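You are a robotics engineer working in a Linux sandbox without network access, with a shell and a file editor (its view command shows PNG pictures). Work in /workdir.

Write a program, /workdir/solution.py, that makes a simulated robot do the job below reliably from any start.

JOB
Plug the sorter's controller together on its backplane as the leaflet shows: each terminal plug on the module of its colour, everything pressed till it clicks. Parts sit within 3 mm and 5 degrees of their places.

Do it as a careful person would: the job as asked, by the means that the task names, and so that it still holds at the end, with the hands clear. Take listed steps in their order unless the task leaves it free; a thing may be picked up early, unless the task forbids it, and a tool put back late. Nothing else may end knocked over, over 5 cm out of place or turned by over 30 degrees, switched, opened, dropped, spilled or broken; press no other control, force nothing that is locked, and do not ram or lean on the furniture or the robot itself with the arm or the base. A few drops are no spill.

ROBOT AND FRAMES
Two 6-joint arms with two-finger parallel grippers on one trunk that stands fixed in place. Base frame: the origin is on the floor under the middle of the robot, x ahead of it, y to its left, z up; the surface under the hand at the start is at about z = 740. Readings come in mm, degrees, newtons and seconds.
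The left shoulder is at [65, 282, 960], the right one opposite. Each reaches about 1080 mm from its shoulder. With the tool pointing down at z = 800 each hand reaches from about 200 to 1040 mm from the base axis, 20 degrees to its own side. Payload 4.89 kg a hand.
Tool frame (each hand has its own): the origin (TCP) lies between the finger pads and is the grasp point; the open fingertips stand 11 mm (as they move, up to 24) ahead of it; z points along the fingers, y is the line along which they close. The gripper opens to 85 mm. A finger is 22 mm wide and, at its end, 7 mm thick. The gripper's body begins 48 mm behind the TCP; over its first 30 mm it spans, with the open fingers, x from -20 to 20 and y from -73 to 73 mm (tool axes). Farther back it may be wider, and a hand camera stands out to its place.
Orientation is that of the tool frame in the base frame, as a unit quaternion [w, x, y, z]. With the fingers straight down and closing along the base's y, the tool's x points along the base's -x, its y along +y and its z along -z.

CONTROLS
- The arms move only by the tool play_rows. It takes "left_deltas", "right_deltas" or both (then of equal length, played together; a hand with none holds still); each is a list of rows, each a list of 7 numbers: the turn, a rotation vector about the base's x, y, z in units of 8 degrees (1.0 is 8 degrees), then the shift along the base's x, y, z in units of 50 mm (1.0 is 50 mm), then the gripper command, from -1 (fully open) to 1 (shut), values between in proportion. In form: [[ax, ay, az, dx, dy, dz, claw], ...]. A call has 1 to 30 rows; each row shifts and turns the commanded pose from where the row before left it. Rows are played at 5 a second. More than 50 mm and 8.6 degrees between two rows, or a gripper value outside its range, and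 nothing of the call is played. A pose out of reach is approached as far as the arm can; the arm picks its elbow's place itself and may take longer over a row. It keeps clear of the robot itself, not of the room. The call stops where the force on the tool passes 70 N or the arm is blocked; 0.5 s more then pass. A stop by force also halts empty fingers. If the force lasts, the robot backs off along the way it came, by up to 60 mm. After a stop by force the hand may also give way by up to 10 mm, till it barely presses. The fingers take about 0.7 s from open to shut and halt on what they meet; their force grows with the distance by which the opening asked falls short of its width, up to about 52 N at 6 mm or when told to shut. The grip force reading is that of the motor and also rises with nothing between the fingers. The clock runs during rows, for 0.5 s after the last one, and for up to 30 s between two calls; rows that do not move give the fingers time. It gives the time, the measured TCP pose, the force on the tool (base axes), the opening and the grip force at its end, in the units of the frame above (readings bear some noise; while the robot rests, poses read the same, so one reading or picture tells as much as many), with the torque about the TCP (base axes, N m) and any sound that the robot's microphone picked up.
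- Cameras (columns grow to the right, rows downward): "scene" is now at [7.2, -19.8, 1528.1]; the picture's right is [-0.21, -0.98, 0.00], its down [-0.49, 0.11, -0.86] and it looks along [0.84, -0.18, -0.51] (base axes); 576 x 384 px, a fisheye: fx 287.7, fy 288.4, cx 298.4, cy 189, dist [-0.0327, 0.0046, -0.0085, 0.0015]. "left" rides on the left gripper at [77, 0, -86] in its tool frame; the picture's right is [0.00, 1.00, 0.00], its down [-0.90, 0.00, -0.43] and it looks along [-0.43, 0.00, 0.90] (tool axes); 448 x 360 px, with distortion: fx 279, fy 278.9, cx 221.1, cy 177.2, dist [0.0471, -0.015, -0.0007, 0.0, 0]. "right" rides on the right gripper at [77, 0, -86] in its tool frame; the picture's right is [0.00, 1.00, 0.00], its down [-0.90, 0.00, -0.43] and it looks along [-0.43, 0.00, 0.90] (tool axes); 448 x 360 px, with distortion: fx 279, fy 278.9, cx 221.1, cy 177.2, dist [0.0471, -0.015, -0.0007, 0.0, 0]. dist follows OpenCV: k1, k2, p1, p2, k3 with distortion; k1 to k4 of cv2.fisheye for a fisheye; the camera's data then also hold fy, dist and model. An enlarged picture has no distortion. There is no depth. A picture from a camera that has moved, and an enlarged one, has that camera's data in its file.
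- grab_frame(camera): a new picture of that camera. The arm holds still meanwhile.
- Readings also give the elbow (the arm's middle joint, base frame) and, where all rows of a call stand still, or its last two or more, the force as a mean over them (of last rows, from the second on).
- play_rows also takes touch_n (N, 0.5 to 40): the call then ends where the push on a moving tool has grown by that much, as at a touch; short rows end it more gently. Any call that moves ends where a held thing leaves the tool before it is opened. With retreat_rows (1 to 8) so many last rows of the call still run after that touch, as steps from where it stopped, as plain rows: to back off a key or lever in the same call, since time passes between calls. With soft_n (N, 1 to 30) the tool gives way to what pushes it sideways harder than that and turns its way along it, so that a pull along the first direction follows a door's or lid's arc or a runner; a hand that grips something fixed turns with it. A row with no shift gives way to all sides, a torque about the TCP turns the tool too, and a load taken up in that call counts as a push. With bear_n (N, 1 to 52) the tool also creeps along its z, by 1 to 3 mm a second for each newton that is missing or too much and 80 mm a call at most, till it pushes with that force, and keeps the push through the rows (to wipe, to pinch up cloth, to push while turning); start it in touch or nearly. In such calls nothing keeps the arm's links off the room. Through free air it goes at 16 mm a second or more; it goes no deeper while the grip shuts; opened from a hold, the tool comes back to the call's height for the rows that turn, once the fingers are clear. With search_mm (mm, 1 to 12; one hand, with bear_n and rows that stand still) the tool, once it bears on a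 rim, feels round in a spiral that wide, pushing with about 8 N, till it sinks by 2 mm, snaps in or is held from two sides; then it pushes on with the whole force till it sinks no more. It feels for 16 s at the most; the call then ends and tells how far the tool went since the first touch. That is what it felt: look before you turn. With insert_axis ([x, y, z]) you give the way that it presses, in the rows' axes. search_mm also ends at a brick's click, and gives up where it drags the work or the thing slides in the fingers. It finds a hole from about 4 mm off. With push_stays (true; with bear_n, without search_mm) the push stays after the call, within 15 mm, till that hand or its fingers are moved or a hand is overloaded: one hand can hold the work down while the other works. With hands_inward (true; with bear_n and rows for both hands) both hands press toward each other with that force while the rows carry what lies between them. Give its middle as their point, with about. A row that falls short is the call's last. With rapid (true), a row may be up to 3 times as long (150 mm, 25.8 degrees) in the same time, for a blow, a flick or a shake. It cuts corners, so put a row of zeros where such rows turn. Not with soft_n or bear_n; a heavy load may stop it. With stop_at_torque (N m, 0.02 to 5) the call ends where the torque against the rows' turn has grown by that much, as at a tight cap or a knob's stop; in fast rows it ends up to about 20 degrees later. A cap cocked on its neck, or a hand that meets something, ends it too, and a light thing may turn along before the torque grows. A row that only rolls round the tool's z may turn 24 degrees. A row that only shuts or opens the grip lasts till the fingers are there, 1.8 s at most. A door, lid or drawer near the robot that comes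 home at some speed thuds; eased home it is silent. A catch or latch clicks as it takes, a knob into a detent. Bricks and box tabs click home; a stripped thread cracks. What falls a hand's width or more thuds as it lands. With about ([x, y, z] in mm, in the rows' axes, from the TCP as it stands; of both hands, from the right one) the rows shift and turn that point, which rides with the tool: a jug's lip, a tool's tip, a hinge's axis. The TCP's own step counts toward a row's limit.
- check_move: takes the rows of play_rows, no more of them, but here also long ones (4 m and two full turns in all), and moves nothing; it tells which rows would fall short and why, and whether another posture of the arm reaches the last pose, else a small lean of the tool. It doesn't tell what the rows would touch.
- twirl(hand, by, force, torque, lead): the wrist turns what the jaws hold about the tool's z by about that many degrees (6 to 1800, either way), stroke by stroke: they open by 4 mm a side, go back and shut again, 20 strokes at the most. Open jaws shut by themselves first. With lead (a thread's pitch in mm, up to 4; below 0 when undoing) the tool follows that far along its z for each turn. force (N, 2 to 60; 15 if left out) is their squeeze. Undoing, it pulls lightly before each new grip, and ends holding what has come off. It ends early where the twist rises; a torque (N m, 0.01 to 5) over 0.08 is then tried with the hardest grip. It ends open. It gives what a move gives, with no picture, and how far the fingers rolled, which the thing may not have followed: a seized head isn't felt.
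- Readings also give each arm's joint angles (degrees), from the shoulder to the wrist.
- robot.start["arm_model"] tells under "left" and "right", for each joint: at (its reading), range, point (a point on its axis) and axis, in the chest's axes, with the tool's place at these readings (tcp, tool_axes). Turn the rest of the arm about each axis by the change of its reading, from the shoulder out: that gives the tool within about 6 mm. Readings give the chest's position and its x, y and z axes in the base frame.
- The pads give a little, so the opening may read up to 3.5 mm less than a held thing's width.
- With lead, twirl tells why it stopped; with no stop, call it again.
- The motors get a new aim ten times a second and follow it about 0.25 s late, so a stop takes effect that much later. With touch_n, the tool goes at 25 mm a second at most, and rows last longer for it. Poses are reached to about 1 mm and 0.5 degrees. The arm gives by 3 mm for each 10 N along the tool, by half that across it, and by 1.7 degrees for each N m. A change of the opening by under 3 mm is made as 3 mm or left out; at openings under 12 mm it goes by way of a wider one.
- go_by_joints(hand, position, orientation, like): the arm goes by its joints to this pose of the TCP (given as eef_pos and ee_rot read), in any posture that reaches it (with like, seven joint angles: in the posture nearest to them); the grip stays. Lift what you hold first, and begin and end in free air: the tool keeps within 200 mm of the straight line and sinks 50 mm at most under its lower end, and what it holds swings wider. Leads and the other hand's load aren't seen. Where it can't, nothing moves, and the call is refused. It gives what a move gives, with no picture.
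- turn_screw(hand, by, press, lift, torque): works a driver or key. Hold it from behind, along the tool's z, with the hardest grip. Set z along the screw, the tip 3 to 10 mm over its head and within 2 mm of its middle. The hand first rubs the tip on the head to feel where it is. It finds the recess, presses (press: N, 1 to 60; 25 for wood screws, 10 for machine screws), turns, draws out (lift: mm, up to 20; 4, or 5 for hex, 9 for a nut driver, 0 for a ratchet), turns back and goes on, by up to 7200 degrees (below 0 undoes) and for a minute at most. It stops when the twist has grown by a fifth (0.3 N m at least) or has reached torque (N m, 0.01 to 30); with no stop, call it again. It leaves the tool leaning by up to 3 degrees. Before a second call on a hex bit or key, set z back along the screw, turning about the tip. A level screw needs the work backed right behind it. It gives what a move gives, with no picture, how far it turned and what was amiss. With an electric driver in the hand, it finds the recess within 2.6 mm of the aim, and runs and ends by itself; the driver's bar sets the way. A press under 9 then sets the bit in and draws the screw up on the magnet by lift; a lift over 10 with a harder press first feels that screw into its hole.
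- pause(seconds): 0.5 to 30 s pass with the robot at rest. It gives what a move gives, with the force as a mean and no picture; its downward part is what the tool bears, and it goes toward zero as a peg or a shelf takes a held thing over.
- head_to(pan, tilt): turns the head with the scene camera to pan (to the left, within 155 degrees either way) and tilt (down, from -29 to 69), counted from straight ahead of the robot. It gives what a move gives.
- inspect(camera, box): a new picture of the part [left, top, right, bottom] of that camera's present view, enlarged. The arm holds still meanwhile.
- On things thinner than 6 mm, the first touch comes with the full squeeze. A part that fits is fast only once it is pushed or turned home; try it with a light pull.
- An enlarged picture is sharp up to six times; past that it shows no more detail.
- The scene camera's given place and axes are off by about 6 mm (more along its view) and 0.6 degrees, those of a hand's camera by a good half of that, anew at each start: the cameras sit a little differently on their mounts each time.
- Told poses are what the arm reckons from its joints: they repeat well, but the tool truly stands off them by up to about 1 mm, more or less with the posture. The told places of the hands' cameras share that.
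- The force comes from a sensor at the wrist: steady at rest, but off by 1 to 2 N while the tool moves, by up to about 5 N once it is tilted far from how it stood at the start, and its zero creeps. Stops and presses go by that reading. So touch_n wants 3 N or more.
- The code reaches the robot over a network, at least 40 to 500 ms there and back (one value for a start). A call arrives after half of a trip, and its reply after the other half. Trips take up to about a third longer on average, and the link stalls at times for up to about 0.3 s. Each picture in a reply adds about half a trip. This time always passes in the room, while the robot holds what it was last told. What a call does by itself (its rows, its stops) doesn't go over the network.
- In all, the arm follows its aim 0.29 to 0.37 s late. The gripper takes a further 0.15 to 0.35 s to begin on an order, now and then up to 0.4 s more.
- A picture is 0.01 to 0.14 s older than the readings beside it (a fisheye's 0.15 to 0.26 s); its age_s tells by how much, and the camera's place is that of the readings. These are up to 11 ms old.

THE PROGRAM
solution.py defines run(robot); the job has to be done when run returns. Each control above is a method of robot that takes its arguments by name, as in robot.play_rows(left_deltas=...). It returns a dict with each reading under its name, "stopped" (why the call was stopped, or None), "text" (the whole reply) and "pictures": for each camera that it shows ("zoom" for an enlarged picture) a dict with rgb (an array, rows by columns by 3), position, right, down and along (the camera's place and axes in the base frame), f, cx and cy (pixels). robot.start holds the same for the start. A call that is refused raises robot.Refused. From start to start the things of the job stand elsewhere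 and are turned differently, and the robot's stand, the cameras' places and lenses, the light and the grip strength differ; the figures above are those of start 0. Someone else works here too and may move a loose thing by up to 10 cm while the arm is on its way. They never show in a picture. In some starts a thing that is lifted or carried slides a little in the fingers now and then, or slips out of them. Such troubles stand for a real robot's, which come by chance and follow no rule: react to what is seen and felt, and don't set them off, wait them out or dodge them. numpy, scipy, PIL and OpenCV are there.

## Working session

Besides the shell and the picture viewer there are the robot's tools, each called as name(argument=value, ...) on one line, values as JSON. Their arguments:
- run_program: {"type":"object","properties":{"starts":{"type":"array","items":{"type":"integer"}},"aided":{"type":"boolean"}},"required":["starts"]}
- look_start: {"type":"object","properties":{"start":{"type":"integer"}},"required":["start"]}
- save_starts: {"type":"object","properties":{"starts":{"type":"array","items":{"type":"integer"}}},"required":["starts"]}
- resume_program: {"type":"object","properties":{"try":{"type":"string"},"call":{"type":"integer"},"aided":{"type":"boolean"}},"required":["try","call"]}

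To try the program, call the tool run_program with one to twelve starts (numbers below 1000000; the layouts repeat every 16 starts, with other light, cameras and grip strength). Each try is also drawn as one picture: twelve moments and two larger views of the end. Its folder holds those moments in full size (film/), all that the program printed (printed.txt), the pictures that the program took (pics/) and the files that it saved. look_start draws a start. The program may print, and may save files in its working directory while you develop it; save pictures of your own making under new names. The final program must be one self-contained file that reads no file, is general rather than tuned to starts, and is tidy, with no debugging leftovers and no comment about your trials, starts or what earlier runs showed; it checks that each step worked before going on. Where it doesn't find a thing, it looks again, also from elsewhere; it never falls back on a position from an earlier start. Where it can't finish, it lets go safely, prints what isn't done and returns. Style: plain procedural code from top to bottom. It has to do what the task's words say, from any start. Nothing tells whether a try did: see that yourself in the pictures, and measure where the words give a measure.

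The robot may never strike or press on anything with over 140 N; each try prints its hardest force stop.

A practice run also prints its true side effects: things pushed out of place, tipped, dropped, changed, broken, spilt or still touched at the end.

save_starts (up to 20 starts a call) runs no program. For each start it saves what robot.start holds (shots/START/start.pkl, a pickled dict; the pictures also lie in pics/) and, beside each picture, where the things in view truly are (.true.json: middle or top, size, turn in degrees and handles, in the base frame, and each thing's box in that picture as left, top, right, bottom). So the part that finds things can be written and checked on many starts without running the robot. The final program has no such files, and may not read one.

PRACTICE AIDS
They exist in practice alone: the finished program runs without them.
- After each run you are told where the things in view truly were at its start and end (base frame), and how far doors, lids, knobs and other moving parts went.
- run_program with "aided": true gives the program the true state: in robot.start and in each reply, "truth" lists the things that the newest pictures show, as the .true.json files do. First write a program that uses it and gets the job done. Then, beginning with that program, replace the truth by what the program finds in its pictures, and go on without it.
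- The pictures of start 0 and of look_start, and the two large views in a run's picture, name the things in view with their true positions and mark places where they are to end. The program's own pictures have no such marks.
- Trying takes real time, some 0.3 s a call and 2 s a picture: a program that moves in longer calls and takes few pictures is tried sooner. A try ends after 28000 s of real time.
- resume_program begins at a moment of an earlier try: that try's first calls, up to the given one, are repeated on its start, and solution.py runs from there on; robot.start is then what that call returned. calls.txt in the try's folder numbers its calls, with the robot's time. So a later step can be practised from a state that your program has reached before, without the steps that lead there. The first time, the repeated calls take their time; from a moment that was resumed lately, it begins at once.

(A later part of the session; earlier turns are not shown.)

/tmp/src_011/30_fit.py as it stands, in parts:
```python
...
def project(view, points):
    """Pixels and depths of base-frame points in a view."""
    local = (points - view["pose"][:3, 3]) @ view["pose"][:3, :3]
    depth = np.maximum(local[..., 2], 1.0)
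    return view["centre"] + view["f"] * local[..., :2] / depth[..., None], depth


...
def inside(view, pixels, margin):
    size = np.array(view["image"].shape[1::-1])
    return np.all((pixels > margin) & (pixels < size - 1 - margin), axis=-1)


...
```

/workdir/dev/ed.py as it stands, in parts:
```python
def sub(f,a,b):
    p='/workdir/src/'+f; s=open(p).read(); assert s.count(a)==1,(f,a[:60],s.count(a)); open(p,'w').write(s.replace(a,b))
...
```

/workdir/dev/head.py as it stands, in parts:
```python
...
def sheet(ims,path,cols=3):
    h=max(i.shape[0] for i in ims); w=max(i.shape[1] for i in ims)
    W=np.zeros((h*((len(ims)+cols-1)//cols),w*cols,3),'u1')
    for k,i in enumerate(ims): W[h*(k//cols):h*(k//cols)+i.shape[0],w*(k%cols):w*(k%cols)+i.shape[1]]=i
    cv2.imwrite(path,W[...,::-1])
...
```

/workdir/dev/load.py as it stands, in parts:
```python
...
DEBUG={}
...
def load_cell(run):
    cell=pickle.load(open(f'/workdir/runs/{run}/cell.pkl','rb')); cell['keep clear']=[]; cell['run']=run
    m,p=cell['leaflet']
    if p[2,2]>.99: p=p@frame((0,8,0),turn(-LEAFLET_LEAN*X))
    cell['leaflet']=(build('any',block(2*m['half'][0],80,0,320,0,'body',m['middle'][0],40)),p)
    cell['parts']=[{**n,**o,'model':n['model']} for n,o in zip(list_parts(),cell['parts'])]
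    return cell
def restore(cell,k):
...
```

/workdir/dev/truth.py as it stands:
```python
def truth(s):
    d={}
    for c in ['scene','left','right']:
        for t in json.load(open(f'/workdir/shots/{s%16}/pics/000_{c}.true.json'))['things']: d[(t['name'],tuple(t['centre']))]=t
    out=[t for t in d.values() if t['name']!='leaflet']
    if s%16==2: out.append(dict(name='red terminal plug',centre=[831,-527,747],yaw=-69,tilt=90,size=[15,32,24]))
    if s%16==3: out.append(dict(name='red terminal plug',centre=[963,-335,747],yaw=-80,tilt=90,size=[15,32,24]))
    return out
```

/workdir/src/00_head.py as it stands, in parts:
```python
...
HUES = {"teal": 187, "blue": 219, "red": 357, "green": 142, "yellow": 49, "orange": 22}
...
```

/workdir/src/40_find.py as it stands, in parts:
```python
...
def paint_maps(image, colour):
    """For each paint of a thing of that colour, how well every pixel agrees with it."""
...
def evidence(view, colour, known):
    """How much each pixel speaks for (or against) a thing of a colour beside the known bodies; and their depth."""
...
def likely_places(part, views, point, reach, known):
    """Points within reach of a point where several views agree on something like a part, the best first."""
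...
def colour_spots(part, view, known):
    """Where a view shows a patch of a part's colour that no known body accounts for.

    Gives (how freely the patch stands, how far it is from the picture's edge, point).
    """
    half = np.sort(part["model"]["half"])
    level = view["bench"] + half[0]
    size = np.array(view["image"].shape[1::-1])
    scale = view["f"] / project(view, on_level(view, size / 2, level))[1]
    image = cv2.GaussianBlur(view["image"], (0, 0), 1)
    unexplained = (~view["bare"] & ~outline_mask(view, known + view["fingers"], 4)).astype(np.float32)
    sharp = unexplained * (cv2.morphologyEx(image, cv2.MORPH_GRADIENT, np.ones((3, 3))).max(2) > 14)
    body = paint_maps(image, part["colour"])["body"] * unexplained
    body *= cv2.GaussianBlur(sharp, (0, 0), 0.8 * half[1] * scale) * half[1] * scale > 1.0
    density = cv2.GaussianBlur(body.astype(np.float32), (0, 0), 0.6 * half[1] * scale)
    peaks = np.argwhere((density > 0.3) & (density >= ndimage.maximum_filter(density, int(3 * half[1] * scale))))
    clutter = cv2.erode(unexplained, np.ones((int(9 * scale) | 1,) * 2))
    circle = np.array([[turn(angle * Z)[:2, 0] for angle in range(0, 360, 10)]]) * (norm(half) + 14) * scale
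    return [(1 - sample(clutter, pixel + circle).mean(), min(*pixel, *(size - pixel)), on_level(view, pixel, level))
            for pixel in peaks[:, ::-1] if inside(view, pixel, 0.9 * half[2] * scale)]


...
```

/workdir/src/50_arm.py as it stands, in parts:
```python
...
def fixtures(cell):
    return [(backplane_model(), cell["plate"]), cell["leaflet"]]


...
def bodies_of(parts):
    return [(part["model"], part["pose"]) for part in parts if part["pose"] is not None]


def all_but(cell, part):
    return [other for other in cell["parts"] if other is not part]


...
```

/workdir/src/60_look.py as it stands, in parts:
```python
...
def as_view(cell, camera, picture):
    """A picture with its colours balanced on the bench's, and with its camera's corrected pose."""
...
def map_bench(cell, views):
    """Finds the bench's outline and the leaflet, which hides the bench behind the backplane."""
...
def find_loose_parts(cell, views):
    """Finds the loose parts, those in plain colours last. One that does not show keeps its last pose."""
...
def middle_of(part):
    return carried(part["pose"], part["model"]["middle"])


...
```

```bash
cd /workdir; cat dev/stats.py; for r in runs/01[0-3]_*; do echo $r $(grep -c "end .*True" $r/dbg.txt) $(grep -c "end .*False" $r/dbg.txt) grip $(grep -m1 gripped $r/dbg.txt | awk '{print $4}') $(grep -B2 "end .*True" $r/dbg.txt | grep -A1 sound | grep press | awk '{print $2}' | sort -n | uniq -c | tr -s ' \n' ' '); done; grep -n -A60 "SABOTAGE green module" runs/013_start13/dbg.txt | cut -c1-170
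```

```text
import re,sys,glob,collections,numpy as np
np.set_printoptions(suppress=True,linewidth=170,precision=2)
S=collections.defaultdict(list)
def vec(s): return np.array([float(x) for x in re.findall(r'-?\d+\.?\d*',s)])
for run in sys.argv[1:]:
  for f in sorted(glob.glob(f'/workdir/runs/{run}*/dbg.txt')):
    tag=f.split('/')[-2].replace('_start','s'); name=None; ex=None; last=None
    for l in open(f):
        w=l.split()
        if not w: continue
        if w[0]=='view' and w[2]=='examine': ex=(float(w[3]),tag+'v'+w[1])
        if w[0]=='move':
            name=w[1]+' '+w[2]; sort=w[2]
            if ex: S['examine'].append((ex[0],ex[1],name)); ex=None
        if w[0]=='track': tr=float(w[3])
        if w[0]=='view' and w[2]=='take': S['take'].append((tr,tag+'v'+w[1],name))
        if w[0]=='view' and w[2]=='hold':
            v=vec(l.split('hold')[1]); S['hold'].append((v[0],tag+'v'+w[1],name)); S['-slide'].append((-round(np.linalg.norm(v[1:4]),1),tag+'v'+w[1],name)); S['-twist'].append((-round(np.linalg.norm(v[4:7]),1),tag+'v'+w[1],name))
        if w[0]=='plate' and l.startswith('  plate') and w[1]!='view': S['plate'].append((float(w[1]),tag,name))
        if w[0]=='touch': v=vec(l); S['-touch '+sort].append((-v[2],tag,name)); S['-lateral'].append((-round(np.hypot(*v[:2]),1),tag,name))
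        if w[0]=='press': last=vec(l)
        if w[0]=='end': v=vec(l); S['end'].append((v[2],tag,name)); S['-force '+sort].append((-last[0],tag,name)); S['-off'].append((-round(np.hypot(*v[:2]),1),tag,name))
for k,v in S.items():
    v.sort(); a=np.array([x[0] for x in v])
    print(k,len(a),np.percentile(a,[0,5,25,50,100]),'; '.join(f'{x[0]} {x[1]} {x[2]}' for x in v[:4]))
runs/010_start1 0 0 grip
runs/010_start14 0 0 grip
runs/010_start18 0 0 grip
runs/010_start3 0 0 grip
runs/010_start32 0 0 grip
runs/010_start5 0 0 grip
runs/011_start1 0 0 grip
runs/011_start14 0 0 grip
runs/011_start32 0 0 grip
runs/011_start5 0 0 grip
runs/012_start2 7 0 grip 48.5 2 32 5 42
runs/012_start7 16 0 grip 61.5 9 32 7 42
runs/013_start11 14 2 grip 52.2 6 32 7 42 1 56
runs/013_start12 12 4 grip 54.6 5 32 7 42
runs/013_start13 12 20 grip 51.8 5 32 6 42 1 50
runs/013_start15 15 2 grip 64.7 10 32 5 42
runs/013_start18 15 12 grip 49.3 5 32 10 42
runs/013_start25 16 0 grip 52.3 5 32 8 42 2 50
runs/013_start6 14 1 grip 62.3 5 32 8 42 1 50
runs/013_start9 13 5 grip 56.1 9 32 4 42
172:SABOTAGE green module 93
173-TROUBLE green module dropped on purpose t 828.1
174-  votes [(0.105, array([ 801., -127.,  798.]))]
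175-  votes [(0.262, array([ 799., -125.,  794.]))]
176-  view 47 study 0.79 0.73 [(24641, 0.73, 0), (24641, 0.73, 0), (24642, 0.73, 0), (24642, 0.74, 0), (24644, 0.73, 0)] [ 799. -125.  794.]
177- move green module right lean 0 skew 0 [ 799. -128.  785.] [ 651. -302.  755.] t 926.7
178-  track green module 0.81 [0.1 0.1]
179-  view 52 take
180-  gripped 64.8 64.75 51.8 t 958.6
181-  view 53 hold 0.81 [ 0.44  0.62 -0.07] [ 0.05 -0.02 -0.04] 1 0.81
182-  put [ 0.2 -0.4  0.3] [-0.1, -0.4, 0.9]
183-  track red plug 0.73 [0.6 1.4]
184-  view 54 examine 0.88 0.89 [(1103, 0.89, 0), (1103, 0.89, 0), (1360, 0.86, 180), (2091, 0.37, 180)]
185- move green module right lean 45 skew 0 [ 666. -275.  755.] [ 667. -274.  740.] t 980.1
186-  track green module 0.73 [0.5 0. ]
187-  view 55 take
188-  gripped 58.0 58.4 51.7 t 996.2
189-  view 56 hold 0.64 [ 0.28  0.1  -0.22] [0.18 0.13 0.  ] 1 0.64
190-  put [-0.4 -0.4 -0.1] [-1.4, 2.6, 0.5]
191-  track red plug 0.83 [0.1 0.4]
192-  view 57 examine 0.8 0.81 [(1677, 0.81, 0), (1679, 0.81, 0), (2417, 0.54, 180), (2423, 0.54, 180)]
193- move green module right lean 0 skew 0 [ 666. -275.  773.] None t 1017.5
194-  track green module 0.77 [0.3 0.1]
195-  view 58 take
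196-  gripped 58.0 58.4 52.5 t 1031.2
197-  view 59 hold 0.63 [-0.1  -0.03  0.08] [-0.02  0.27 -0.  ] 1 0.63
198-  plate 0.64 [-0.41 -0.12  0.15]
199-MODE weak green module
200-  touch [-0.2  0.3  6.7] [-0.1  0.1  0.1] [0.6, 0.5, 0.9]
201-  end [-0.2  0.3  6.7] [0.6, 0.5, 0.9] False
202-  view 60 hold 0.63 [ 0.08 -0.01  0.33] [-0.   -0.13  0.02] 1 0.63
203-  plate 0.65 [-0.54 -0.12  0.17]
204-MODE weak green module
205-  touch [0.1 0.5 6.6] [ 0.1 -0.1  0.1] [0.9, 0.7, 1.2]
206-   stopped: stopped in row 5 (right hand): it sank and bears again, or is held from two sides t 1071.4 [890.1, -157.8, 818.2] 58.0
207-  search t: 1071.4 left_eef_pos: [429.5, 601.0, 1049.8] left_ee_rot: [-0.002, -0.382, 0.924, 0.0] left_force: [-0.1, -0.1, -0.3] left_mean force: [0.2, -0.29, -0.33] 
208-  end [-0.2  0.1  5.1] [1.0, 1.2, 2.0] False
209-  view 61 home 0.41 [ 0.2 -0.2 -1.4]
210-TROUBLE green module it did not click t 1075.6
211-  votes [(0.01, array([ 902., -152.,  814.]))]
212-  votes [(0.016, array([ 900., -155.,  814.]))]
213-  view 62 study 0.69 0.63 [(34305, 0.63, 0), (34306, 0.64, 0), (34307, 0.63, 0), (34310, 0.63, 0), (34311, 0.63, 0)] [ 900. -155.  814.]
214- move green module right lean 4 skew 0 [ 889. -156.  796.] None t 1172.0
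215-  track green module 0.55 [0.1 1.3]
216-  view 67 take
217-  gripped 58.8 58.4 52.3 t 1199.9
218-  view 68 hold 0.55 [ 0.14 -0.13  0.37] [0.22 0.15 0.12] 12 0.55
219-  plate 0.63 [-0.59  0.09  0.2 ]
220-MODE weak green module
221-  touch [-0.3 -0.8  8.5] [-0.1 -0.1 -0.2] [0.0, 1.0, 1.0]
222-  end [-0.3 -0.8  8.5] [0.0, 1.0, 1.0] False
223-  view 69 hold 0.6 [0.53 0.17 0.07] [ 0.09 -0.06  0.09] 1 0.6
224-  plate 0.66 [-0.44 -0.21  0.14]
225-MODE weak green module
226-  touch [-0.4 -0.6  8.1] [-0.  -0.1 -0.1] [0.2, 0.8, 0.8]
227-   stopped: stopped in row 5 (right hand): it sank and bears again, or is held from two sides t 1239.4 [888.3, -156.1, 818.1] 58.8
228-  search t: 1239.4 left_eef_pos: [429.5, 600.9, 1049.9] left_ee_rot: [-0.002, -0.382, 0.924, 0.0] left_force: [0.6, -0.6, -0.3] left_mean force: [0.52, -0.4, -0.28] l
229-  end [-0.1 -1.9  5.4] [1.2, 1.7, 2.5] False
230-  view 70 home 0.18 [-0.1 -0.   1.3]
231-TROUBLE green module it did not click t 1243.6
232-  votes [(0.009, array([ 898., -152.,  818.]))]
```

```bash
cd /workdir; cat > dev/t7.py <<'E'
exec(open('/workdir/dev/load.py').read())
def survey_of(run):
    cell=load_cell(run)
    fs=sorted(glob.glob(f"/workdir/runs/{run}/pics/*_zoom.json"),key=lambda f:int(f.split('/')[-1].split('_')[0]))[:9]
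    views=[]
    for f in fs:
        p=json.load(open(f)); p['rgb']=cv2.imread(f[:-4]+'png')[...,::-1].copy(); views.append(as_view(cell,'scene',p)); views[-1]['raw']=p['rgb']
    for p in cell['parts']: p.update({'pose':None,'seated':False,'not at':[]})
    return cell,views
if __name__=='__main__' and len(sys.argv)>1:
  for run in sys.argv[1:]:
    cell,views=survey_of(run); s=int(run.split('start')[1]); t0=time.time()
    map_bench(cell,views); find_loose_parts(cell,views); T=truth(s); out=f'{run} {time.time()-t0:.0f}s'
    for k in cell['parts']:
        log=DEBUG['logs'][id(k)]
        if k['pose'] is None: out+=f"\n   !! {k['name']} NOT FOUND {[(l[0],l[1],l[4]) for l in log]}"; continue
        pose=k['pose']; c=middle_of(k)
        ts=[t for t in T if t['name'].startswith(k['colour']) and t['name'].endswith(k['sort'])]
        d=min([norm(c-t['centre']) for t in ts]+[999])
        log=sorted(log,key=lambda l:-(l[1]+.4*l[4]))
        if d>8: out+=f"\n   !! {k['name']} off {d:.0f} {c.round()}"
        if k['colour'] not in HUES or d>8 or log[0][1]<.7: out+=f" | {k['name']} "+' '.join(f'{l[1]:.2f}/{l[4]:.1f}' for l in log[:2])
    print(out,flush=True)
E
python3 - <<'E'
import sys; sys.argv=sys.argv[:1]
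exec(open('/workdir/dev/t7.py').read())
cell,views=survey_of('013_start9')
ims=[]
for v in views:
    px,_=project(v,np.array([1065,455,751.]))
    if inside(v,px,0):
        print(px); ims+=[v['raw'],np.clip(v['image'],0,255).astype('u1'),np.dstack([v['bare']*255,paint_maps(cv2.GaussianBlur(v['image'],(0,0),1),'white')['body']*255,0*v['bare']]).astype('u1')]
sheet(ims,'/tmp/v.png',3)
E
```

```text
[238.32544906 193.62441327]
```

View /tmp/v.png

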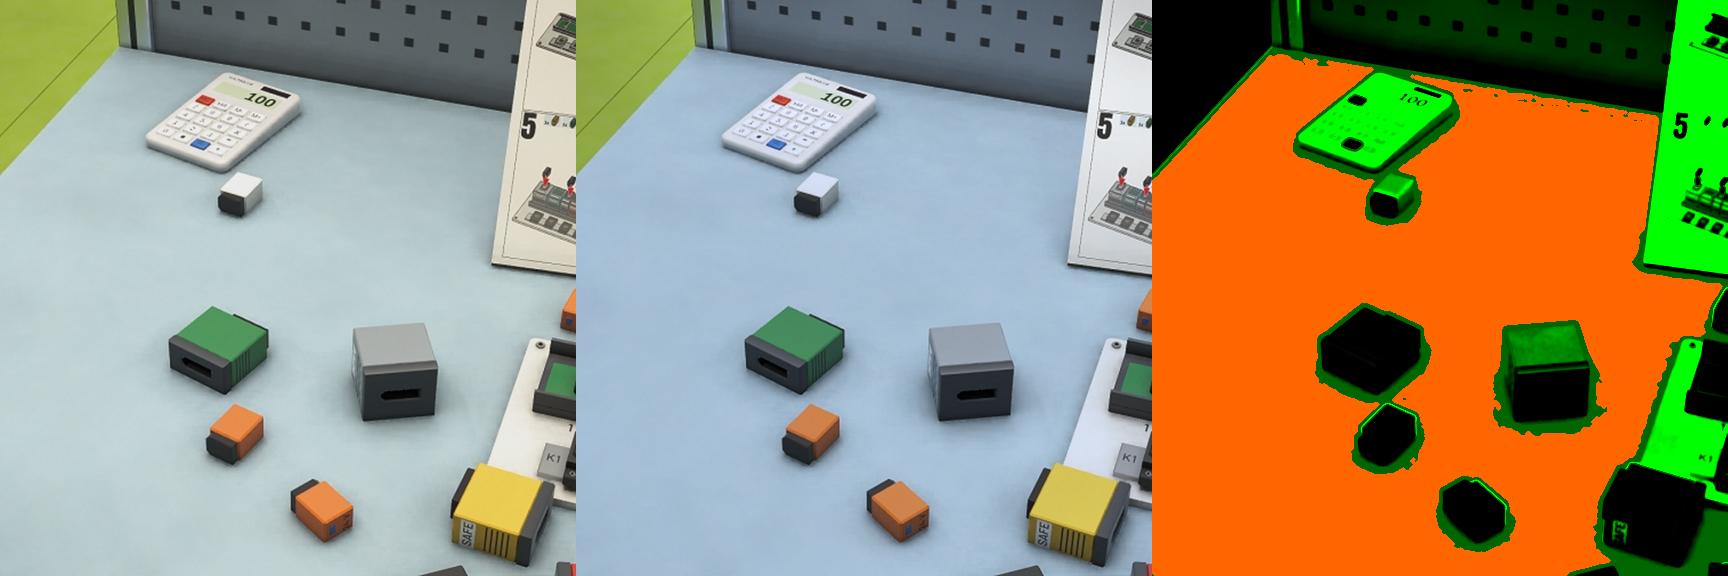

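```bash
cd /workdir; cat dev/ed.py; python3 - <<'E'
exec(open('/workdir/dev/ed.py').read())
sub('40_find.py','ndimage.maximum_filter(density, int(3 * half[1] * scale))','ndimage.maximum_filter(density, int(half[1] * scale))')
E
(python3 dev/t7.py 013_start9 013_start6 013_start11 013_start12 013_start13 > /tmp/a.txt &  python3 dev/t7.py 013_start15 013_start18 013_start25 012_start2 012_start7 >/tmp/b.txt; wait; cat /tmp/a.txt /tmp/b.txt)
```

```text
def sub(f,a,b):
    p='/workdir/src/'+f; s=open(p).read(); assert s.count(a)==1,(f,a[:60],s.count(a)); open(p,'w').write(s.replace(a,b))
def setdef(f,name,new):
    import re
    p='/workdir/src/'+f; s=open(p).read(); i=s.index('\ndef '+name+'(')+1
    m=re.search(r'\n\n\n(?=\S)',s[i:]); j=i+m.end() if m else len(s)
    open(p,'w').write(s[:i]+(new.strip('\n')+'\n\n\n' if new.strip() else '')+s[j:])
013_start9 21s | grey module 0.79/0.8 0.44/1.0 | black module 0.91/1.0 | grey plug 0.80/1.0 0.54/1.0 | white relay 0.75/0.7 0.35/1.0
013_start6 20s | grey module 0.76/1.0 0.49/1.0 | black module 0.84/1.0 | grey plug 0.71/1.0 0.52/1.0 | white relay 0.67/1.0 0.51/0.6
013_start11 20s | grey module 0.77/0.8 0.63/0.8 | black module 0.88/1.0 | grey plug 0.78/1.0 0.49/1.0 | white relay 0.80/1.0 0.45/1.0
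013_start12 18s | grey module 0.71/1.0 0.43/0.9 | black module 0.82/1.0 | grey plug 0.76/1.0 0.54/0.7 | white relay 0.70/1.0 0.50/0.6
013_start13 19s | grey module 0.77/0.8 0.54/1.0 | black module 0.83/1.0 0.40/1.0 | grey plug 0.67/1.0 0.56/0.7 | white relay 0.68/1.0 0.51/0.6
013_start15 22s | grey module 0.77/0.9 0.53/0.7
   !! black module off 24 [604. 129. 769.] | black module 0.65/1.0 0.49/1.0 | grey plug 0.78/1.0 0.51/1.0 | white relay 0.69/1.0 0.43/1.0
013_start18 18s | grey module 0.79/0.8 0.50/0.7 | black module 0.73/1.0 | grey plug 0.80/1.0 0.55/0.7 | white relay 0.78/1.0 0.53/0.6
013_start25 18s | grey module 0.79/0.8 0.43/1.0 | black module 0.91/1.0 | grey plug 0.77/1.0 0.49/0.9 | white relay 0.80/0.8 0.44/1.0
012_start2 18s | grey module 0.77/0.8 0.57/0.9 | black module 0.73/1.0 | grey plug 0.78/1.0 0.45/1.0 | white relay 0.74/1.0 0.37/1.0
012_start7 20s | grey module 0.72/1.0 0.38/1.0 | black module 0.86/1.0 | grey plug 0.77/1.0 0.50/1.0 | white relay 0.79/1.0 0.39/1.0
```

```bash
cd /workdir; grep -A42 "SABOTAGE orange relay" runs/013_start6/dbg.txt | cut -c1-150; echo; grep -A32 "SABOTAGE orange relay" runs/013_start11/dbg.txt | cut -c1-150
```

```text
SABOTAGE orange relay 13
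TROUBLE orange relay dropped on purpose t 1913.2
  votes [(0.679, array([960., 152., 758.]))]
  view 137 study 0.87 0.86 [(5277, 0.86, 0), (5278, 0.86, 0), (5279, 0.86, 0), (5280, 0.86, 0), (5280, 0.86, 0)] [960. 152. 758.]
 move orange relay left lean 15 skew 0 [961. 149. 751.] [831. 182. 751.] t 1964.0
  track orange relay 0.95 [0.1 0.1]
  view 142 take
  gripped 42.0 42.4 63.2 t 1986.1
  view 143 hold 0.77 [-0.15  0.05  0.11] [-0.11 -0.05  0.45] 1 0.77
  put [-0.2  0.4 -0.1] [0.8, -0.8, 1.7]
  view 144 examine 0.9 0.93 [(1049, 0.93, 0), (1049, 0.93, 0), (1155, 0.87, 180), (1767, 0.47, 90)]
 move orange relay left lean 45 skew 0 [841. 201. 751.] [842. 200. 740.] t 2005.0
  track orange relay 0.91 [0.2 0.1]
  view 145 take
  gripped 28.0 28.0 62.8 t 2019.1
  view 146 hold 0.58 [-3.83 -0.03  0.89] [ 0.01 -2.08 -0.  ] 12 0.58
  put [0.3 0.2 1.1] [1.1, 0.5, 1.8]
  view 147 examine 0.87 0.89 [(1115, 0.89, 0), (1116, 0.89, 0), (1310, 0.84, 180), (1310, 0.84, 180)]
 move orange relay left lean 0 skew 0 [842. 200. 761.] None t 2038.1
  track orange relay 0.83 [0.2 0.1]
  view 148 take
  gripped 28.0 28.0 62.6 t 2050.1
   stopped: stopped in row 18 (left hand): the force on the tool passed its limit at 70 N (the readings are from after the stop) t 2054.1 [757.3, 27.9
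TROUBLE orange relay the force on the tool passed its limit at 70 N (the readings are from  t 2054.1
  votes [(0.478, array([666.,  26., 766.]))]
  view 149 study 0.82 0.77 [(5765, 0.77, 0), (5766, 0.76, 0), (5767, 0.76, 0), (5768, 0.76, 0), (5769, 0.76, 0)] [666.  26. 766.]
 move orange relay left lean 0 skew 0 [667.  25. 761.] None t 2110.7
  track orange relay 0.86 [0.2 0.5]
  view 154 take
  gripped 28.0 28.0 62.7 t 2133.4
  view 155 hold 0.71 [0.37 0.01 0.2 ] [ 0.03 -0.15 -0.  ] 1 0.71
  plate 0.46 [-0.01  0.04  0.24]
TROUBLE orange relay the force on the tool changed by as much as was asked t 2138.3
  votes [(0.479, array([667.,  26., 766.]))]
  view 156 study 0.84 0.81 [(5745, 0.81, 0), (5746, 0.81, 0), (5748, 0.81, 0), (5749, 0.81, 0), (5749, 0.81, 0)] [667.  26. 766.]
 move orange relay left lean 0 skew 0 [668.  25. 761.] None t 2194.7
  track orange relay 0.85 [0.3 0.5]
  view 161 take
  gripped 28.0 28.0 62.4 t 2217.2
  view 162 hold 0.69 [ 0.4  -0.02  0.04] [-0.02 -0.24 -0.02] 1 0.69
  plate 0.46 [-0.11  0.09  0.11]
TROUBLE orange relay the force on the tool changed by as much as was asked t 2222.0
  votes [(0.475, array([666.,  26., 766.]))]

SABOTAGE orange relay 0
TROUBLE orange relay dropped on purpose t 2831.2
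  votes [(0.005, array([985., 455., 758.]))]
  view 204 study 0.84 0.78 [(8060, 0.78, 0), (8066, 0.78, 0), (8075, 0.77, 0), (8128, 0.74, 0), (8128, 0.75, 0)] [985. 455. 758.]
 move orange relay left lean 20 skew 30 [968. 447. 751.] [824. 339. 751.] t 2880.6
  track orange relay 0.94 [0.4 0.1]
  view 209 take
   stopped: stopped in row 1 (left hand): the held thing left the tool t 2906.1 [960.2, 438.5, 782.6] 15.1
TROUBLE orange relay it did not come along t 2908.2
  votes [(0.325, array([991., 467., 754.]))]
  view 210 study 0.82 0.76 [(8033, 0.76, 0), (8046, 0.75, 0), (8049, 0.75, 0), (8058, 0.75, 0), (8062, 0.75, 0)] [991. 467. 754.]
 move orange relay left lean 30 skew 10 [978. 459. 751.] [824. 339. 751.] t 2955.5
  track orange relay 0.88 [0.1 0. ]
  view 215 take
  gripped 28.3 28.0 51.7 t 2989.6
  view 216 hold 0.71 [-0.15 -0.38 -0.89] [-0.02 -0.61 -0.05] 1 0.71
  put [ 0.4 -0.4  0.3] [1.1, 2.4, 0.9]
  view 217 examine 0.87 0.9 [(1162, 0.9, 0), (1162, 0.9, 0), (1264, 0.79, 180), (1598, 0.54, 90)]
 move orange relay left lean 0 skew 0 [844. 350. 751.] [807. 307. 751.] t 3008.2
  track orange relay 0.87 [0.6 0. ]
  view 218 take
  gripped 42.0 42.4 51.6 t 3021.6
  view 219 hold 0.86 [-0.02  0.3   0.32] [-0.08 -0.06 -0.04] 1 0.86
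  put [ 0.6 -0.1 -0. ] [1.0, 0.8, 0.8]
  view 220 examine 0.91 0.94 [(1080, 0.94, 0), (1081, 0.94, 0), (1207, 0.88, 180), (1711, 0.36, 90)]
 move orange relay left lean 45 skew 0 [818. 325. 751.] [792. 300. 740.] t 3039.8
  track orange relay 0.93 [0.5 0. ]
  view 221 take
  gripped 27.9 28.0 51.4 t 3053.9
  view 222 hold 0.76 [-0.22 -0.18 -0.11] [ 0.08  0.37 -0.01] 1 0.76
  put [ 0.6  0.  -0.1] [0.7, 1.9, 1.2]
  view 223 examine 0.88 0.9 [(1118, 0.9, 0), (1118, 0.9, 0), (1307, 0.85, 180), (1307, 0.86, 180)]
 move orange relay left lean 0 skew 0 [793. 300. 761.] None t 3072.4
```

```bash
cd /workdir; grep -B8 -m1 "orange relay it is nowhere" runs/013_start6/dbg.txt | cut -c1-170; echo;  grep -B8 -m1 "orange relay it is nowhere" runs/013_start11/dbg.txt | cut -c1-170; echo; sed -n '/SABOTAGE grey plug/,/GAVE UP grey/p' runs/013_start12/dbg.txt | cut -c1-190; echo;  sed -n '/SABOTAGE orange relay/,/t 3776/p' runs/013_start12/dbg.txt | grep -v -E "press|take|track|gripped"| cut -c1-170
```

```text
  press 42 [-0.4  0.  -2.1] [-4.2  0.9 35. ] [0.1, 0.12, -0.02]
   sound: snap t 2944.7
  press 50 [-0.4 -0.3 -5.9] [ 0.4 -2.7 39. ] [0.23, 0.35, -0.02]
  end [-1.4  2.3 -1. ] [-0.6, -0.8, 10.9] True
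  view 222 home 0.84 [ 0.  -0.5  1. ]
  view 223 examine 0.0 0.89 [(993, 0.89, 0), (996, 0.89, 0), (1168, 0.89, 180), (1168, 0.89, 180)]
  votes []
  votes []
TROUBLE orange relay it is nowhere to be seen t 3023.4

  press 42 [-0.5  0.  -6.5] [-0.4  0.6 30.5] [-0.03, 0.24, -0.03]
  end [ 0.2  0.2 -0.2] [1.4, -0.6, 6.4] True
  view 226 home 0.76 [-0.   0.1  0.5]
  view 227 examine 0.0 0.9 [(1118, 0.9, 0), (1118, 0.9, 0), (1307, 0.85, 180), (1307, 0.86, 180)]
  votes []
  votes [(0.011, array([1159.,  524.,  862.]))]
  votes [(0.076, array([1215.,  524.,  866.]))]
  view 228 study 0.31 0.22 [(23091, 0.22, 0), (23099, 0.19, 179), (23134, 0.23, 178), (23172, 0.21, 177), (23182, 0.19, 180)] [1215.  524.  866.]
TROUBLE orange relay it is nowhere to be seen t 3205.7

SABOTAGE grey plug 49
TROUBLE grey plug dropped on purpose t 1342.7
  votes [(0.088, array([896.,  99., 826.])), (0.045, array([892.,  47., 826.])), (0.045, array([948., 135., 754.]))]
  votes [(0.082, array([946.,  98., 754.])), (0.07, array([898.,  98., 822.])), (0.04, array([894.,  50., 826.]))]
  view 90 study 0.51 0.42 [(29015, 0.42, 0), (29059, 0.42, 1), (29239, 0.43, 6), (29272, 0.43, 7), (29279, 0.42, 7)] [946.  98. 754.]
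  votes [(0.066, array([946.,  54., 758.])), (0.042, array([898.,  98., 822.])), (0.022, array([850.,  62., 766.]))]
  view 94 study 0.5 0.44 [(25315, 0.44, 0), (25344, 0.41, 1), (25394, 0.39, 1), (25426, 0.47, 180), (25438, 0.4, 1)] [946.  54. 758.]
 move grey plug left lean 19 skew 20 [937.  49. 760.] [841. 225. 765.] t 1457.4
  track grey plug 0.0 [0. 0.]
  view 98 take
TROUBLE grey plug it is no longer where it was t 1484.3
  votes [(0.053, array([943., -25., 766.])), (0.044, array([943., 119., 758.])), (0.037, array([899.,  95., 822.]))]
  votes [(0.057, array([946., -66., 758.])), (0.052, array([946.,   2., 758.])), (0.005, array([898., -66., 822.]))]
  view 99 study 0.42 0.34 [(28709, 0.34, 0), (28731, 0.31, 1), (28742, 0.36, 178), (28836, 0.29, 8), (28883, 0.35, 2)] [946. -66. 758.]
  votes [(0.135, array([946., 134., 750.])), (0.007, array([950.,  94., 842.]))]
  view 103 study 0.56 0.53 [(34970, 0.53, 0), (34971, 0.54, 0), (34992, 0.55, 3), (35003, 0.57, 0), (35009, 0.58, 180)] [946. 134. 750.]
  votes [(0.093, array([946., 106., 754.])), (0.064, array([898.,  98., 822.])), (0.048, array([894.,  46., 822.]))]
  view 108 study 0.52 0.49 [(30823, 0.49, 0), (30835, 0.39, 8), (30902, 0.45, 4), (30905, 0.31, 12), (30964, 0.46, 180)] [946. 106. 754.]
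 move grey plug left lean 57 skew 30 [935. 114. 759.] [841. 213. 756.] t 1636.0
  track grey plug 0.19 [2.8 1.7]
  view 112 take
TROUBLE grey plug it is no longer where it was t 1654.8
  votes [(0.136, array([949., 132., 750.])), (0.109, array([945.,  84., 754.])), (0.062, array([1081.,   56.,  802.]))]
  votes [(0.11, array([947., 131., 750.]))]
  view 113 study 0.44 0.29 [(35054, 0.29, 0), (35224, 0.29, 2), (35238, 0.3, 2), (35241, 0.29, 2), (35328, 0.29, 3)] [947. 131. 750.]
  votes [(0.032, array([947., 119., 750.])), (0.031, array([947.,  47., 750.]))]
  view 118 study 0.51 0.4 [(20639, 0.4, 0), (20754, 0.4, 179), (20757, 0.38, 179), (20768, 0.38, 171), (20778, 0.38, 179)] [947. 119. 750.]
  votes [(0.064, array([1107.,   75.,  774.]))]
  view 121 study 0.5 0.4 [(43675, 0.4, 0), (43683, 0.46, 2), (43696, 0.47, 2), (43705, 0.42, 179), (43729, 0.35, 1)] [1107.   75.  774.]
  votes [(0.205, array([945., 129., 750.])), (0.062, array([1101.,  105.,  766.])), (0.036, array([1157.,  209.,  858.]))]
  votes [(0.064, array([1108.,   75.,  774.])), (0.061, array([1104.,  143.,  770.]))]
  view 126 study 0.45 0.3 [(43848, 0.3, 0), (43873, 0.28, 180), (43880, 0.34, 178), (43901, 0.32, 180), (43928, 0.3, 177)] [1108.   75.  774.]
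  votes [(0.379, array([1208.,  223.,  870.])), (0.1, array([1208.,  191.,  782.]))]
  view 131 study 0.37 0.33 [(34114, 0.33, 0), (34152, 0.29, 178), (34267, 0.34, 176), (34453, 0.41, 180), (34458, 0.29, 174)] [1208.  223.  870.]
TROUBLE grey plug it is nowhere to be seen t 1902.8
  votes [(0.139, array([945., 132., 750.])), (0.106, array([945.,  76., 754.])), (0.062, array([1081.,   60.,  802.]))]
  votes [(0.114, array([947., 131., 750.])), (0.007, array([951., 107., 842.]))]
  view 136 study 0.42 0.25 [(34305, 0.25, 0), (34313, 0.26, 1), (34369, 0.27, 1), (34386, 0.27, 3), (34411, 0.24, 6)] [947. 131. 750.]
  votes [(0.033, array([947., 111., 750.])), (0.033, array([947.,  39., 750.]))]
  view 141 study 0.52 0.47 [(22375, 0.47, 0), (22378, 0.42, 3), (22391, 0.48, 0), (22455, 0.45, 0), (22463, 0.45, 1)] [947. 111. 750.]
  votes [(0.064, array([1107.,   75.,  774.]))]
  view 144 study 0.48 0.39 [(43620, 0.39, 0), (43656, 0.41, 0), (43672, 0.42, 3), (43681, 0.43, 2), (43682, 0.42, 3)] [1107.   75.  774.]
  votes [(0.196, array([945., 129., 750.])), (0.062, array([1101.,  105.,  770.])), (0.035, array([1153.,  205.,  858.]))]
  votes [(0.064, array([1108.,   75.,  774.])), (0.061, array([1104.,  143.,  770.])), (0.056, array([1084.,  115.,  854.]))]
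  view 149 study 0.37 0.19 [(42060, 0.19, 0), (42175, 0.21, 4), (42226, 0.18, 177), (42344, 0.15, 7), (42413, 0.17, 8)] [1108.   75.  774.]
  votes [(0.305, array([1204.,  223.,  870.])), (0.031, array([1204.,  187.,  762.]))]
  view 154 study 0.32 0.26 [(34554, 0.26, 0), (34600, 0.24, 180), (34642, 0.25, 0), (34689, 0.26, 180), (34779, 0.27, 13)] [1204.  223.  870.]
TROUBLE grey plug it is nowhere to be seen t 2161.4
GAVE UP grey plug: it is nowhere to be seen

SABOTAGE orange relay 0
TROUBLE orange relay dropped on purpose t 2777.3
  votes [(0.691, array([682., 156., 754.]))]
  view 206 study 0.88 0.87 [(5346, 0.87, 0), (5351, 0.87, 0), (5352, 0.88, 0), (5353, 0.88, 0), (5353, 0.88, 0)] [682. 156. 754.]
 move orange relay left lean 45 skew 0 [684. 159. 751.] [666. 150. 740.] t 2830.0
  view 212 hold 0.69 [ 0.14 -0.1  -0.36] [ 0.02  0.41 -0.01] 1 0.69
  put [ 0.4 -0.5 -0.1] [-1.7, -0.3, -4.5]
  view 213 examine 0.88 0.9 [(1217, 0.9, 0), (1217, 0.9, 0), (1431, 0.89, 180), (1431, 0.89, 180)]
 move orange relay left lean 0 skew 0 [665. 150. 762.] None t 2882.5
TROUBLE orange relay the hand met something t 2908.4
  votes [(0.524, array([664.,  76., 766.]))]
  view 215 study 0.87 0.86 [(5298, 0.86, 0), (5300, 0.86, 0), (5303, 0.86, 0), (5304, 0.86, 0), (5304, 0.86, 0)] [664.  76. 766.]
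 move orange relay left lean 0 skew 0 [666.  76. 762.] None t 2968.4
  view 221 hold 0.73 [-0.24 -0.03  0.4 ] [0.01 0.09 0.  ] 1 0.73
  plate 0.42 [ 0.58 -0.37  0.17]
  touch [-0.7 -0.1 12.5] [ 0.  -0.1  0.2] [0.4, 0.8, -1.2]
  end [-0.5  0.5 11.8] [-1.9, 0.4, 20.4] False
  view 222 hold 0.7 [0.23 0.05 0.19] [-0.02 -0.03 -0.01] 1 0.7
  plate 0.4 [ 0.45 -0.32  0.21]
  touch [ 0.5  0.1 12.7] [-0.  -0.1 -0.3] [0.7, 0.4, -0.8]
   stopped: stopped in row 5 (left hand): it sank and bears again, or is held from two sides t 3031.9 [797.2, 81.6, 813.3] 28.0
  search t: 3031.9 left_eef_pos: [797.2, 81.6, 813.3] left_ee_rot: [-0.001, 0.707, -0.707, 0.001] left_force: [-0.2, 0.1, -0.2] left_mean force: [-2.16, 0.32, 6.66] left_
  end [-3.3 -8.   6.4] [0.6, 0.8, 20.1] False
  view 223 home 0.16 [ 0.2 -0.1 -2. ]
TROUBLE orange relay it did not click t 3050.7
  votes [(0.008, array([859., 491., 762.]))]
  view 224 study 0.86 0.83 [(8605, 0.83, 0), (8654, 0.83, 0), (8660, 0.83, 0), (8683, 0.82, 0), (8695, 0.82, 0)] [859. 491. 762.]
 move orange relay left lean 20 skew 30 [849. 486. 751.] [784. 411. 751.] t 3103.2
TROUBLE orange relay it did not come along t 3135.1
  votes [(0.206, array([862., 500., 762.]))]
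  view 230 study 0.87 0.84 [(7604, 0.84, 0), (7620, 0.84, 0), (7628, 0.85, 0), (7630, 0.84, 0), (7630, 0.84, 0)] [862. 500. 762.]
 move orange relay left lean 0 skew 10 [856. 495. 751.] [787. 400. 751.] t 3185.7
  view 236 hold 0.21 [ 0.35 -0.63 -0.55] [ 0.06 -0.   -0.15] 12 0.21
TROUBLE orange relay it has shifted in the fingers t 3215.7
  votes [(0.686, array([737., 388., 754.]))]
  view 237 study 0.89 0.9 [(5252, 0.89, 0), (5252, 0.89, 0), (5252, 0.9, 0), (5252, 0.9, 0), (5253, 0.88, 0)] [737. 388. 754.]
 move orange relay left lean 45 skew 0 [741. 387. 751.] [741. 375. 740.] t 3274.8
  view 243 hold 0.85 [ 0.05  0.22 -0.32] [-0.03 -0.2   0.02] 1 0.85
  put [0.  0.4 0.5] [-1.8, 0.0, -4.1]
  view 244 examine 0.88 0.9 [(1135, 0.9, 0), (1135, 0.9, 0), (1344, 0.89, 180), (1344, 0.89, 180)]
 move orange relay left lean 0 skew 0 [741. 375. 762.] None t 3321.2
   stopped: stopped in row 10 (left hand): the force on the tool passed its limit at 99 N (the readings are from after the stop) t 3345.0 [787.0, 77.0, 847.1] 28.0
TROUBLE orange relay the force on the tool passed its limit at 99 N (the readings are from  t 3345.0
  votes [(0.518, array([662.,  76., 766.]))]
  view 246 study 0.87 0.87 [(5327, 0.87, 0), (5333, 0.87, 0), (5333, 0.87, 0), (5334, 0.87, 0), (5334, 0.87, 0)] [662.  76. 766.]
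 move orange relay left lean 0 skew 0 [664.  75. 762.] None t 3405.2
TROUBLE orange relay the hand met something t 3432.8
  votes [(0.525, array([663.,  76., 766.]))]
  view 252 study 0.86 0.85 [(5283, 0.85, 0), (5284, 0.85, 0), (5284, 0.85, 0), (5285, 0.85, 0), (5286, 0.85, 0)] [663.  76. 766.]
 move orange relay left lean 0 skew 0 [665.  75. 762.] None t 3492.6
  view 258 hold 0.76 [ 0.37 -0.03  0.55] [ 0.02  0.17 -0.  ] 1 0.76
  plate 0.26 [ 0.43 -0.18  0.08]
  touch [ 0.6 -1.7 14.1] [-0.8 -0.1 -0.3] [-2.9, 2.6, -0.9]
  end [-2.4 -2.4  7.4] [-8.0, 5.5, 16.7] False
  view 259 hold 0.74 [-0.11 -0.16  0.46] [-0.03  0.41 -0.05] 1 0.74
  plate 0.27 [ 0.1  -0.21 -0.04]
  touch [-0.3 -0.8 15.2] [-0.3  0.3  0.2] [-4.0, 1.8, -0.7]
   stopped: stopped in row 5 (left hand): it sank and bears again, or is held from two sides t 3550.3 [803.0, 81.1, 813.5] 28.0
  search t: 3550.3 left_eef_pos: [803.0, 81.1, 813.5] left_ee_rot: [-0.004, 0.71, -0.705, 0.008] left_force: [-0.6, 0.6, -0.7] left_mean force: [-3.88, 3.17, 6.71] left_w
  end [-2.3 -1.2  7.2] [-0.8, 2.2, 22.1] False
  view 260 home 0.16 [ 0.2 -0.1  6.6]
TROUBLE orange relay it did not click t 3569.2
  votes [(0.716, array([832.,  52., 774.])), (0.688, array([844.,  96., 782.]))]
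  votes [(0.706, array([832.,  52., 774.])), (0.663, array([844.,  96., 782.]))]
  view 261 study 0.73 0.74 [(39964, 0.74, 0), (39966, 0.74, 0), (39967, 0.74, 0), (39967, 0.74, 0), (39967, 0.74, 0)] [832.  52. 774.]
 move orange relay left lean 57 skew 0 [833.  58. 778.] [667.  75. 783.] t 3647.1
TROUBLE orange relay the fingers did not get round it t 3674.7
  votes [(0.654, array([827.,  53., 778.]))]
  votes [(0.629, array([828.,  53., 774.]))]
  view 267 study 0.73 0.74 [(40967, 0.74, 0), (40968, 0.75, 0), (40969, 0.75, 0), (40970, 0.74, 0), (40971, 0.75, 0)] [828.  53. 774.]
 move orange relay left lean 27 skew 0 [835.  51. 784.] [667.  75. 783.] t 3752.3
TROUBLE orange relay the fingers did not get round it t 3776.7
```

```bash
cd /workdir; python3 - <<'E'
exec(open('/workdir/dev/load.py').read())
cell=load_cell('013_start12')
ks=[k for k in cell['kept'] if k['tag']=='wide']
for k in cell['kept']:
    tr=[(t['centre'],t.get('tilt')) for t in (k['truth'] or []) if t['name'].startswith('grey term')]
    if tr and 85<k['n']<130: print(k['n'],k['tag'],tr)
k=ks[0]; part,views,point=restore(cell,k); print(part['name'],point)
known=fixtures(cell)+bodies_of(all_but(cell,part))
ims=[np.clip(v['image'],0,255).astype('u1') for v in views[:4]]
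for v in views[:4]:
    e=evidence(v,part['colour'],known)[...,0]; ims.append(np.dstack([np.clip(e,0,1)*255]*2+[np.clip(-e,0,1)*255]).astype('u1'))
sheet(ims,'/tmp/v.png',4)
E
```

```text
86 take [([624.0, -404.0, 747.0], 90)]
87 hold [([669.0, -301.0, 772.0], 0)]
88 examine [([668.0, -300.0, 752.0], 0)]
89 take [([668.0, -300.0, 752.0], 0)]
90 wide [([843.0, 56.0, 764.0], 90)]
90 study [([843.0, 56.0, 764.0], 90)]
94 study [([843.0, 56.0, 764.0], 90)]
98 take [([843.0, 56.0, 764.0], 90)]
99 wide [([843.0, 56.0, 764.0], 90)]
99 study [([843.0, 56.0, 764.0], 90)]
103 study [([843.0, 56.0, 764.0], 90)]
108 study [([843.0, 56.0, 764.0], 90)]
112 take [([843.0, 56.0, 764.0], 90)]
113 wide [([843.0, 56.0, 764.0], 90)]
113 study [([843.0, 56.0, 764.0], 90)]
118 study [([843.0, 56.0, 764.0], 90)]
121 study [([843.0, 56.0, 764.0], 90)]
126 wide [([843.0, 56.0, 764.0], 90)]
126 study [([843.0, 56.0, 764.0], 90)]
blue module [815.70973578 -10.14874562 897.07817839]
```

View /tmp/v.png

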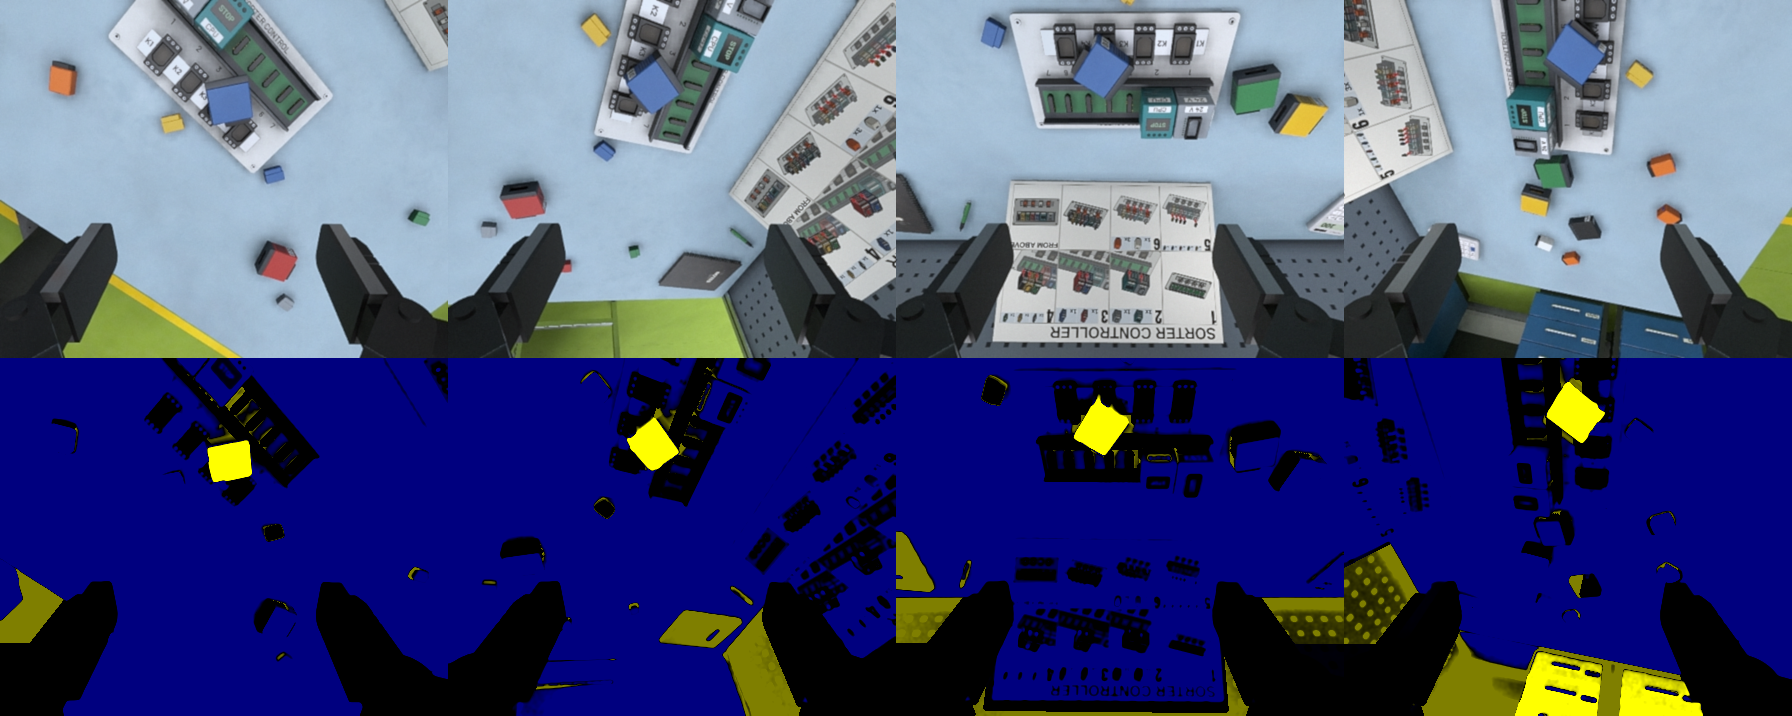

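```bash
cd /workdir; cat > dev/t8.py <<'E'
exec(open('/workdir/dev/load.py').read())
import re
def dbg(*a): print(*a)
r,s,v=re.match(r'(\d+)s(\d+)v(\d+)',sys.argv[1]).groups(); cell=load_cell(f'{r}_start{s}')
k=[k for k in cell['kept'] if k['tag']=='wide' and k['n']==int(v)][0]
part,views,point=restore(cell,k); print(part['name'],point)
known=fixtures(cell)+bodies_of(all_but(cell,part))
ims=[np.clip(v['image'],0,255).astype('u1') for v in views[:4]]
for v in views[:4]:
    e=evidence(v,part['colour'],known)[...,0]; ims.append(np.dstack([np.clip(e,0,1)*255]*2+[np.clip(-e,0,1)*255]).astype('u1'))
likely_places(part,views,point,170,known)
sheet(ims,'/tmp/v.png',4)
E
python3 dev/t8.py 013s12v90
```

```text
grey plug [849.67493593  96.95160622 891.29248729]
  votes [(np.float64(0.088), array([896.,  99., 826.])), (np.float64(0.045), array([892.,  47., 826.])), (np.float64(0.045), array([948., 135., 754.]))]
```

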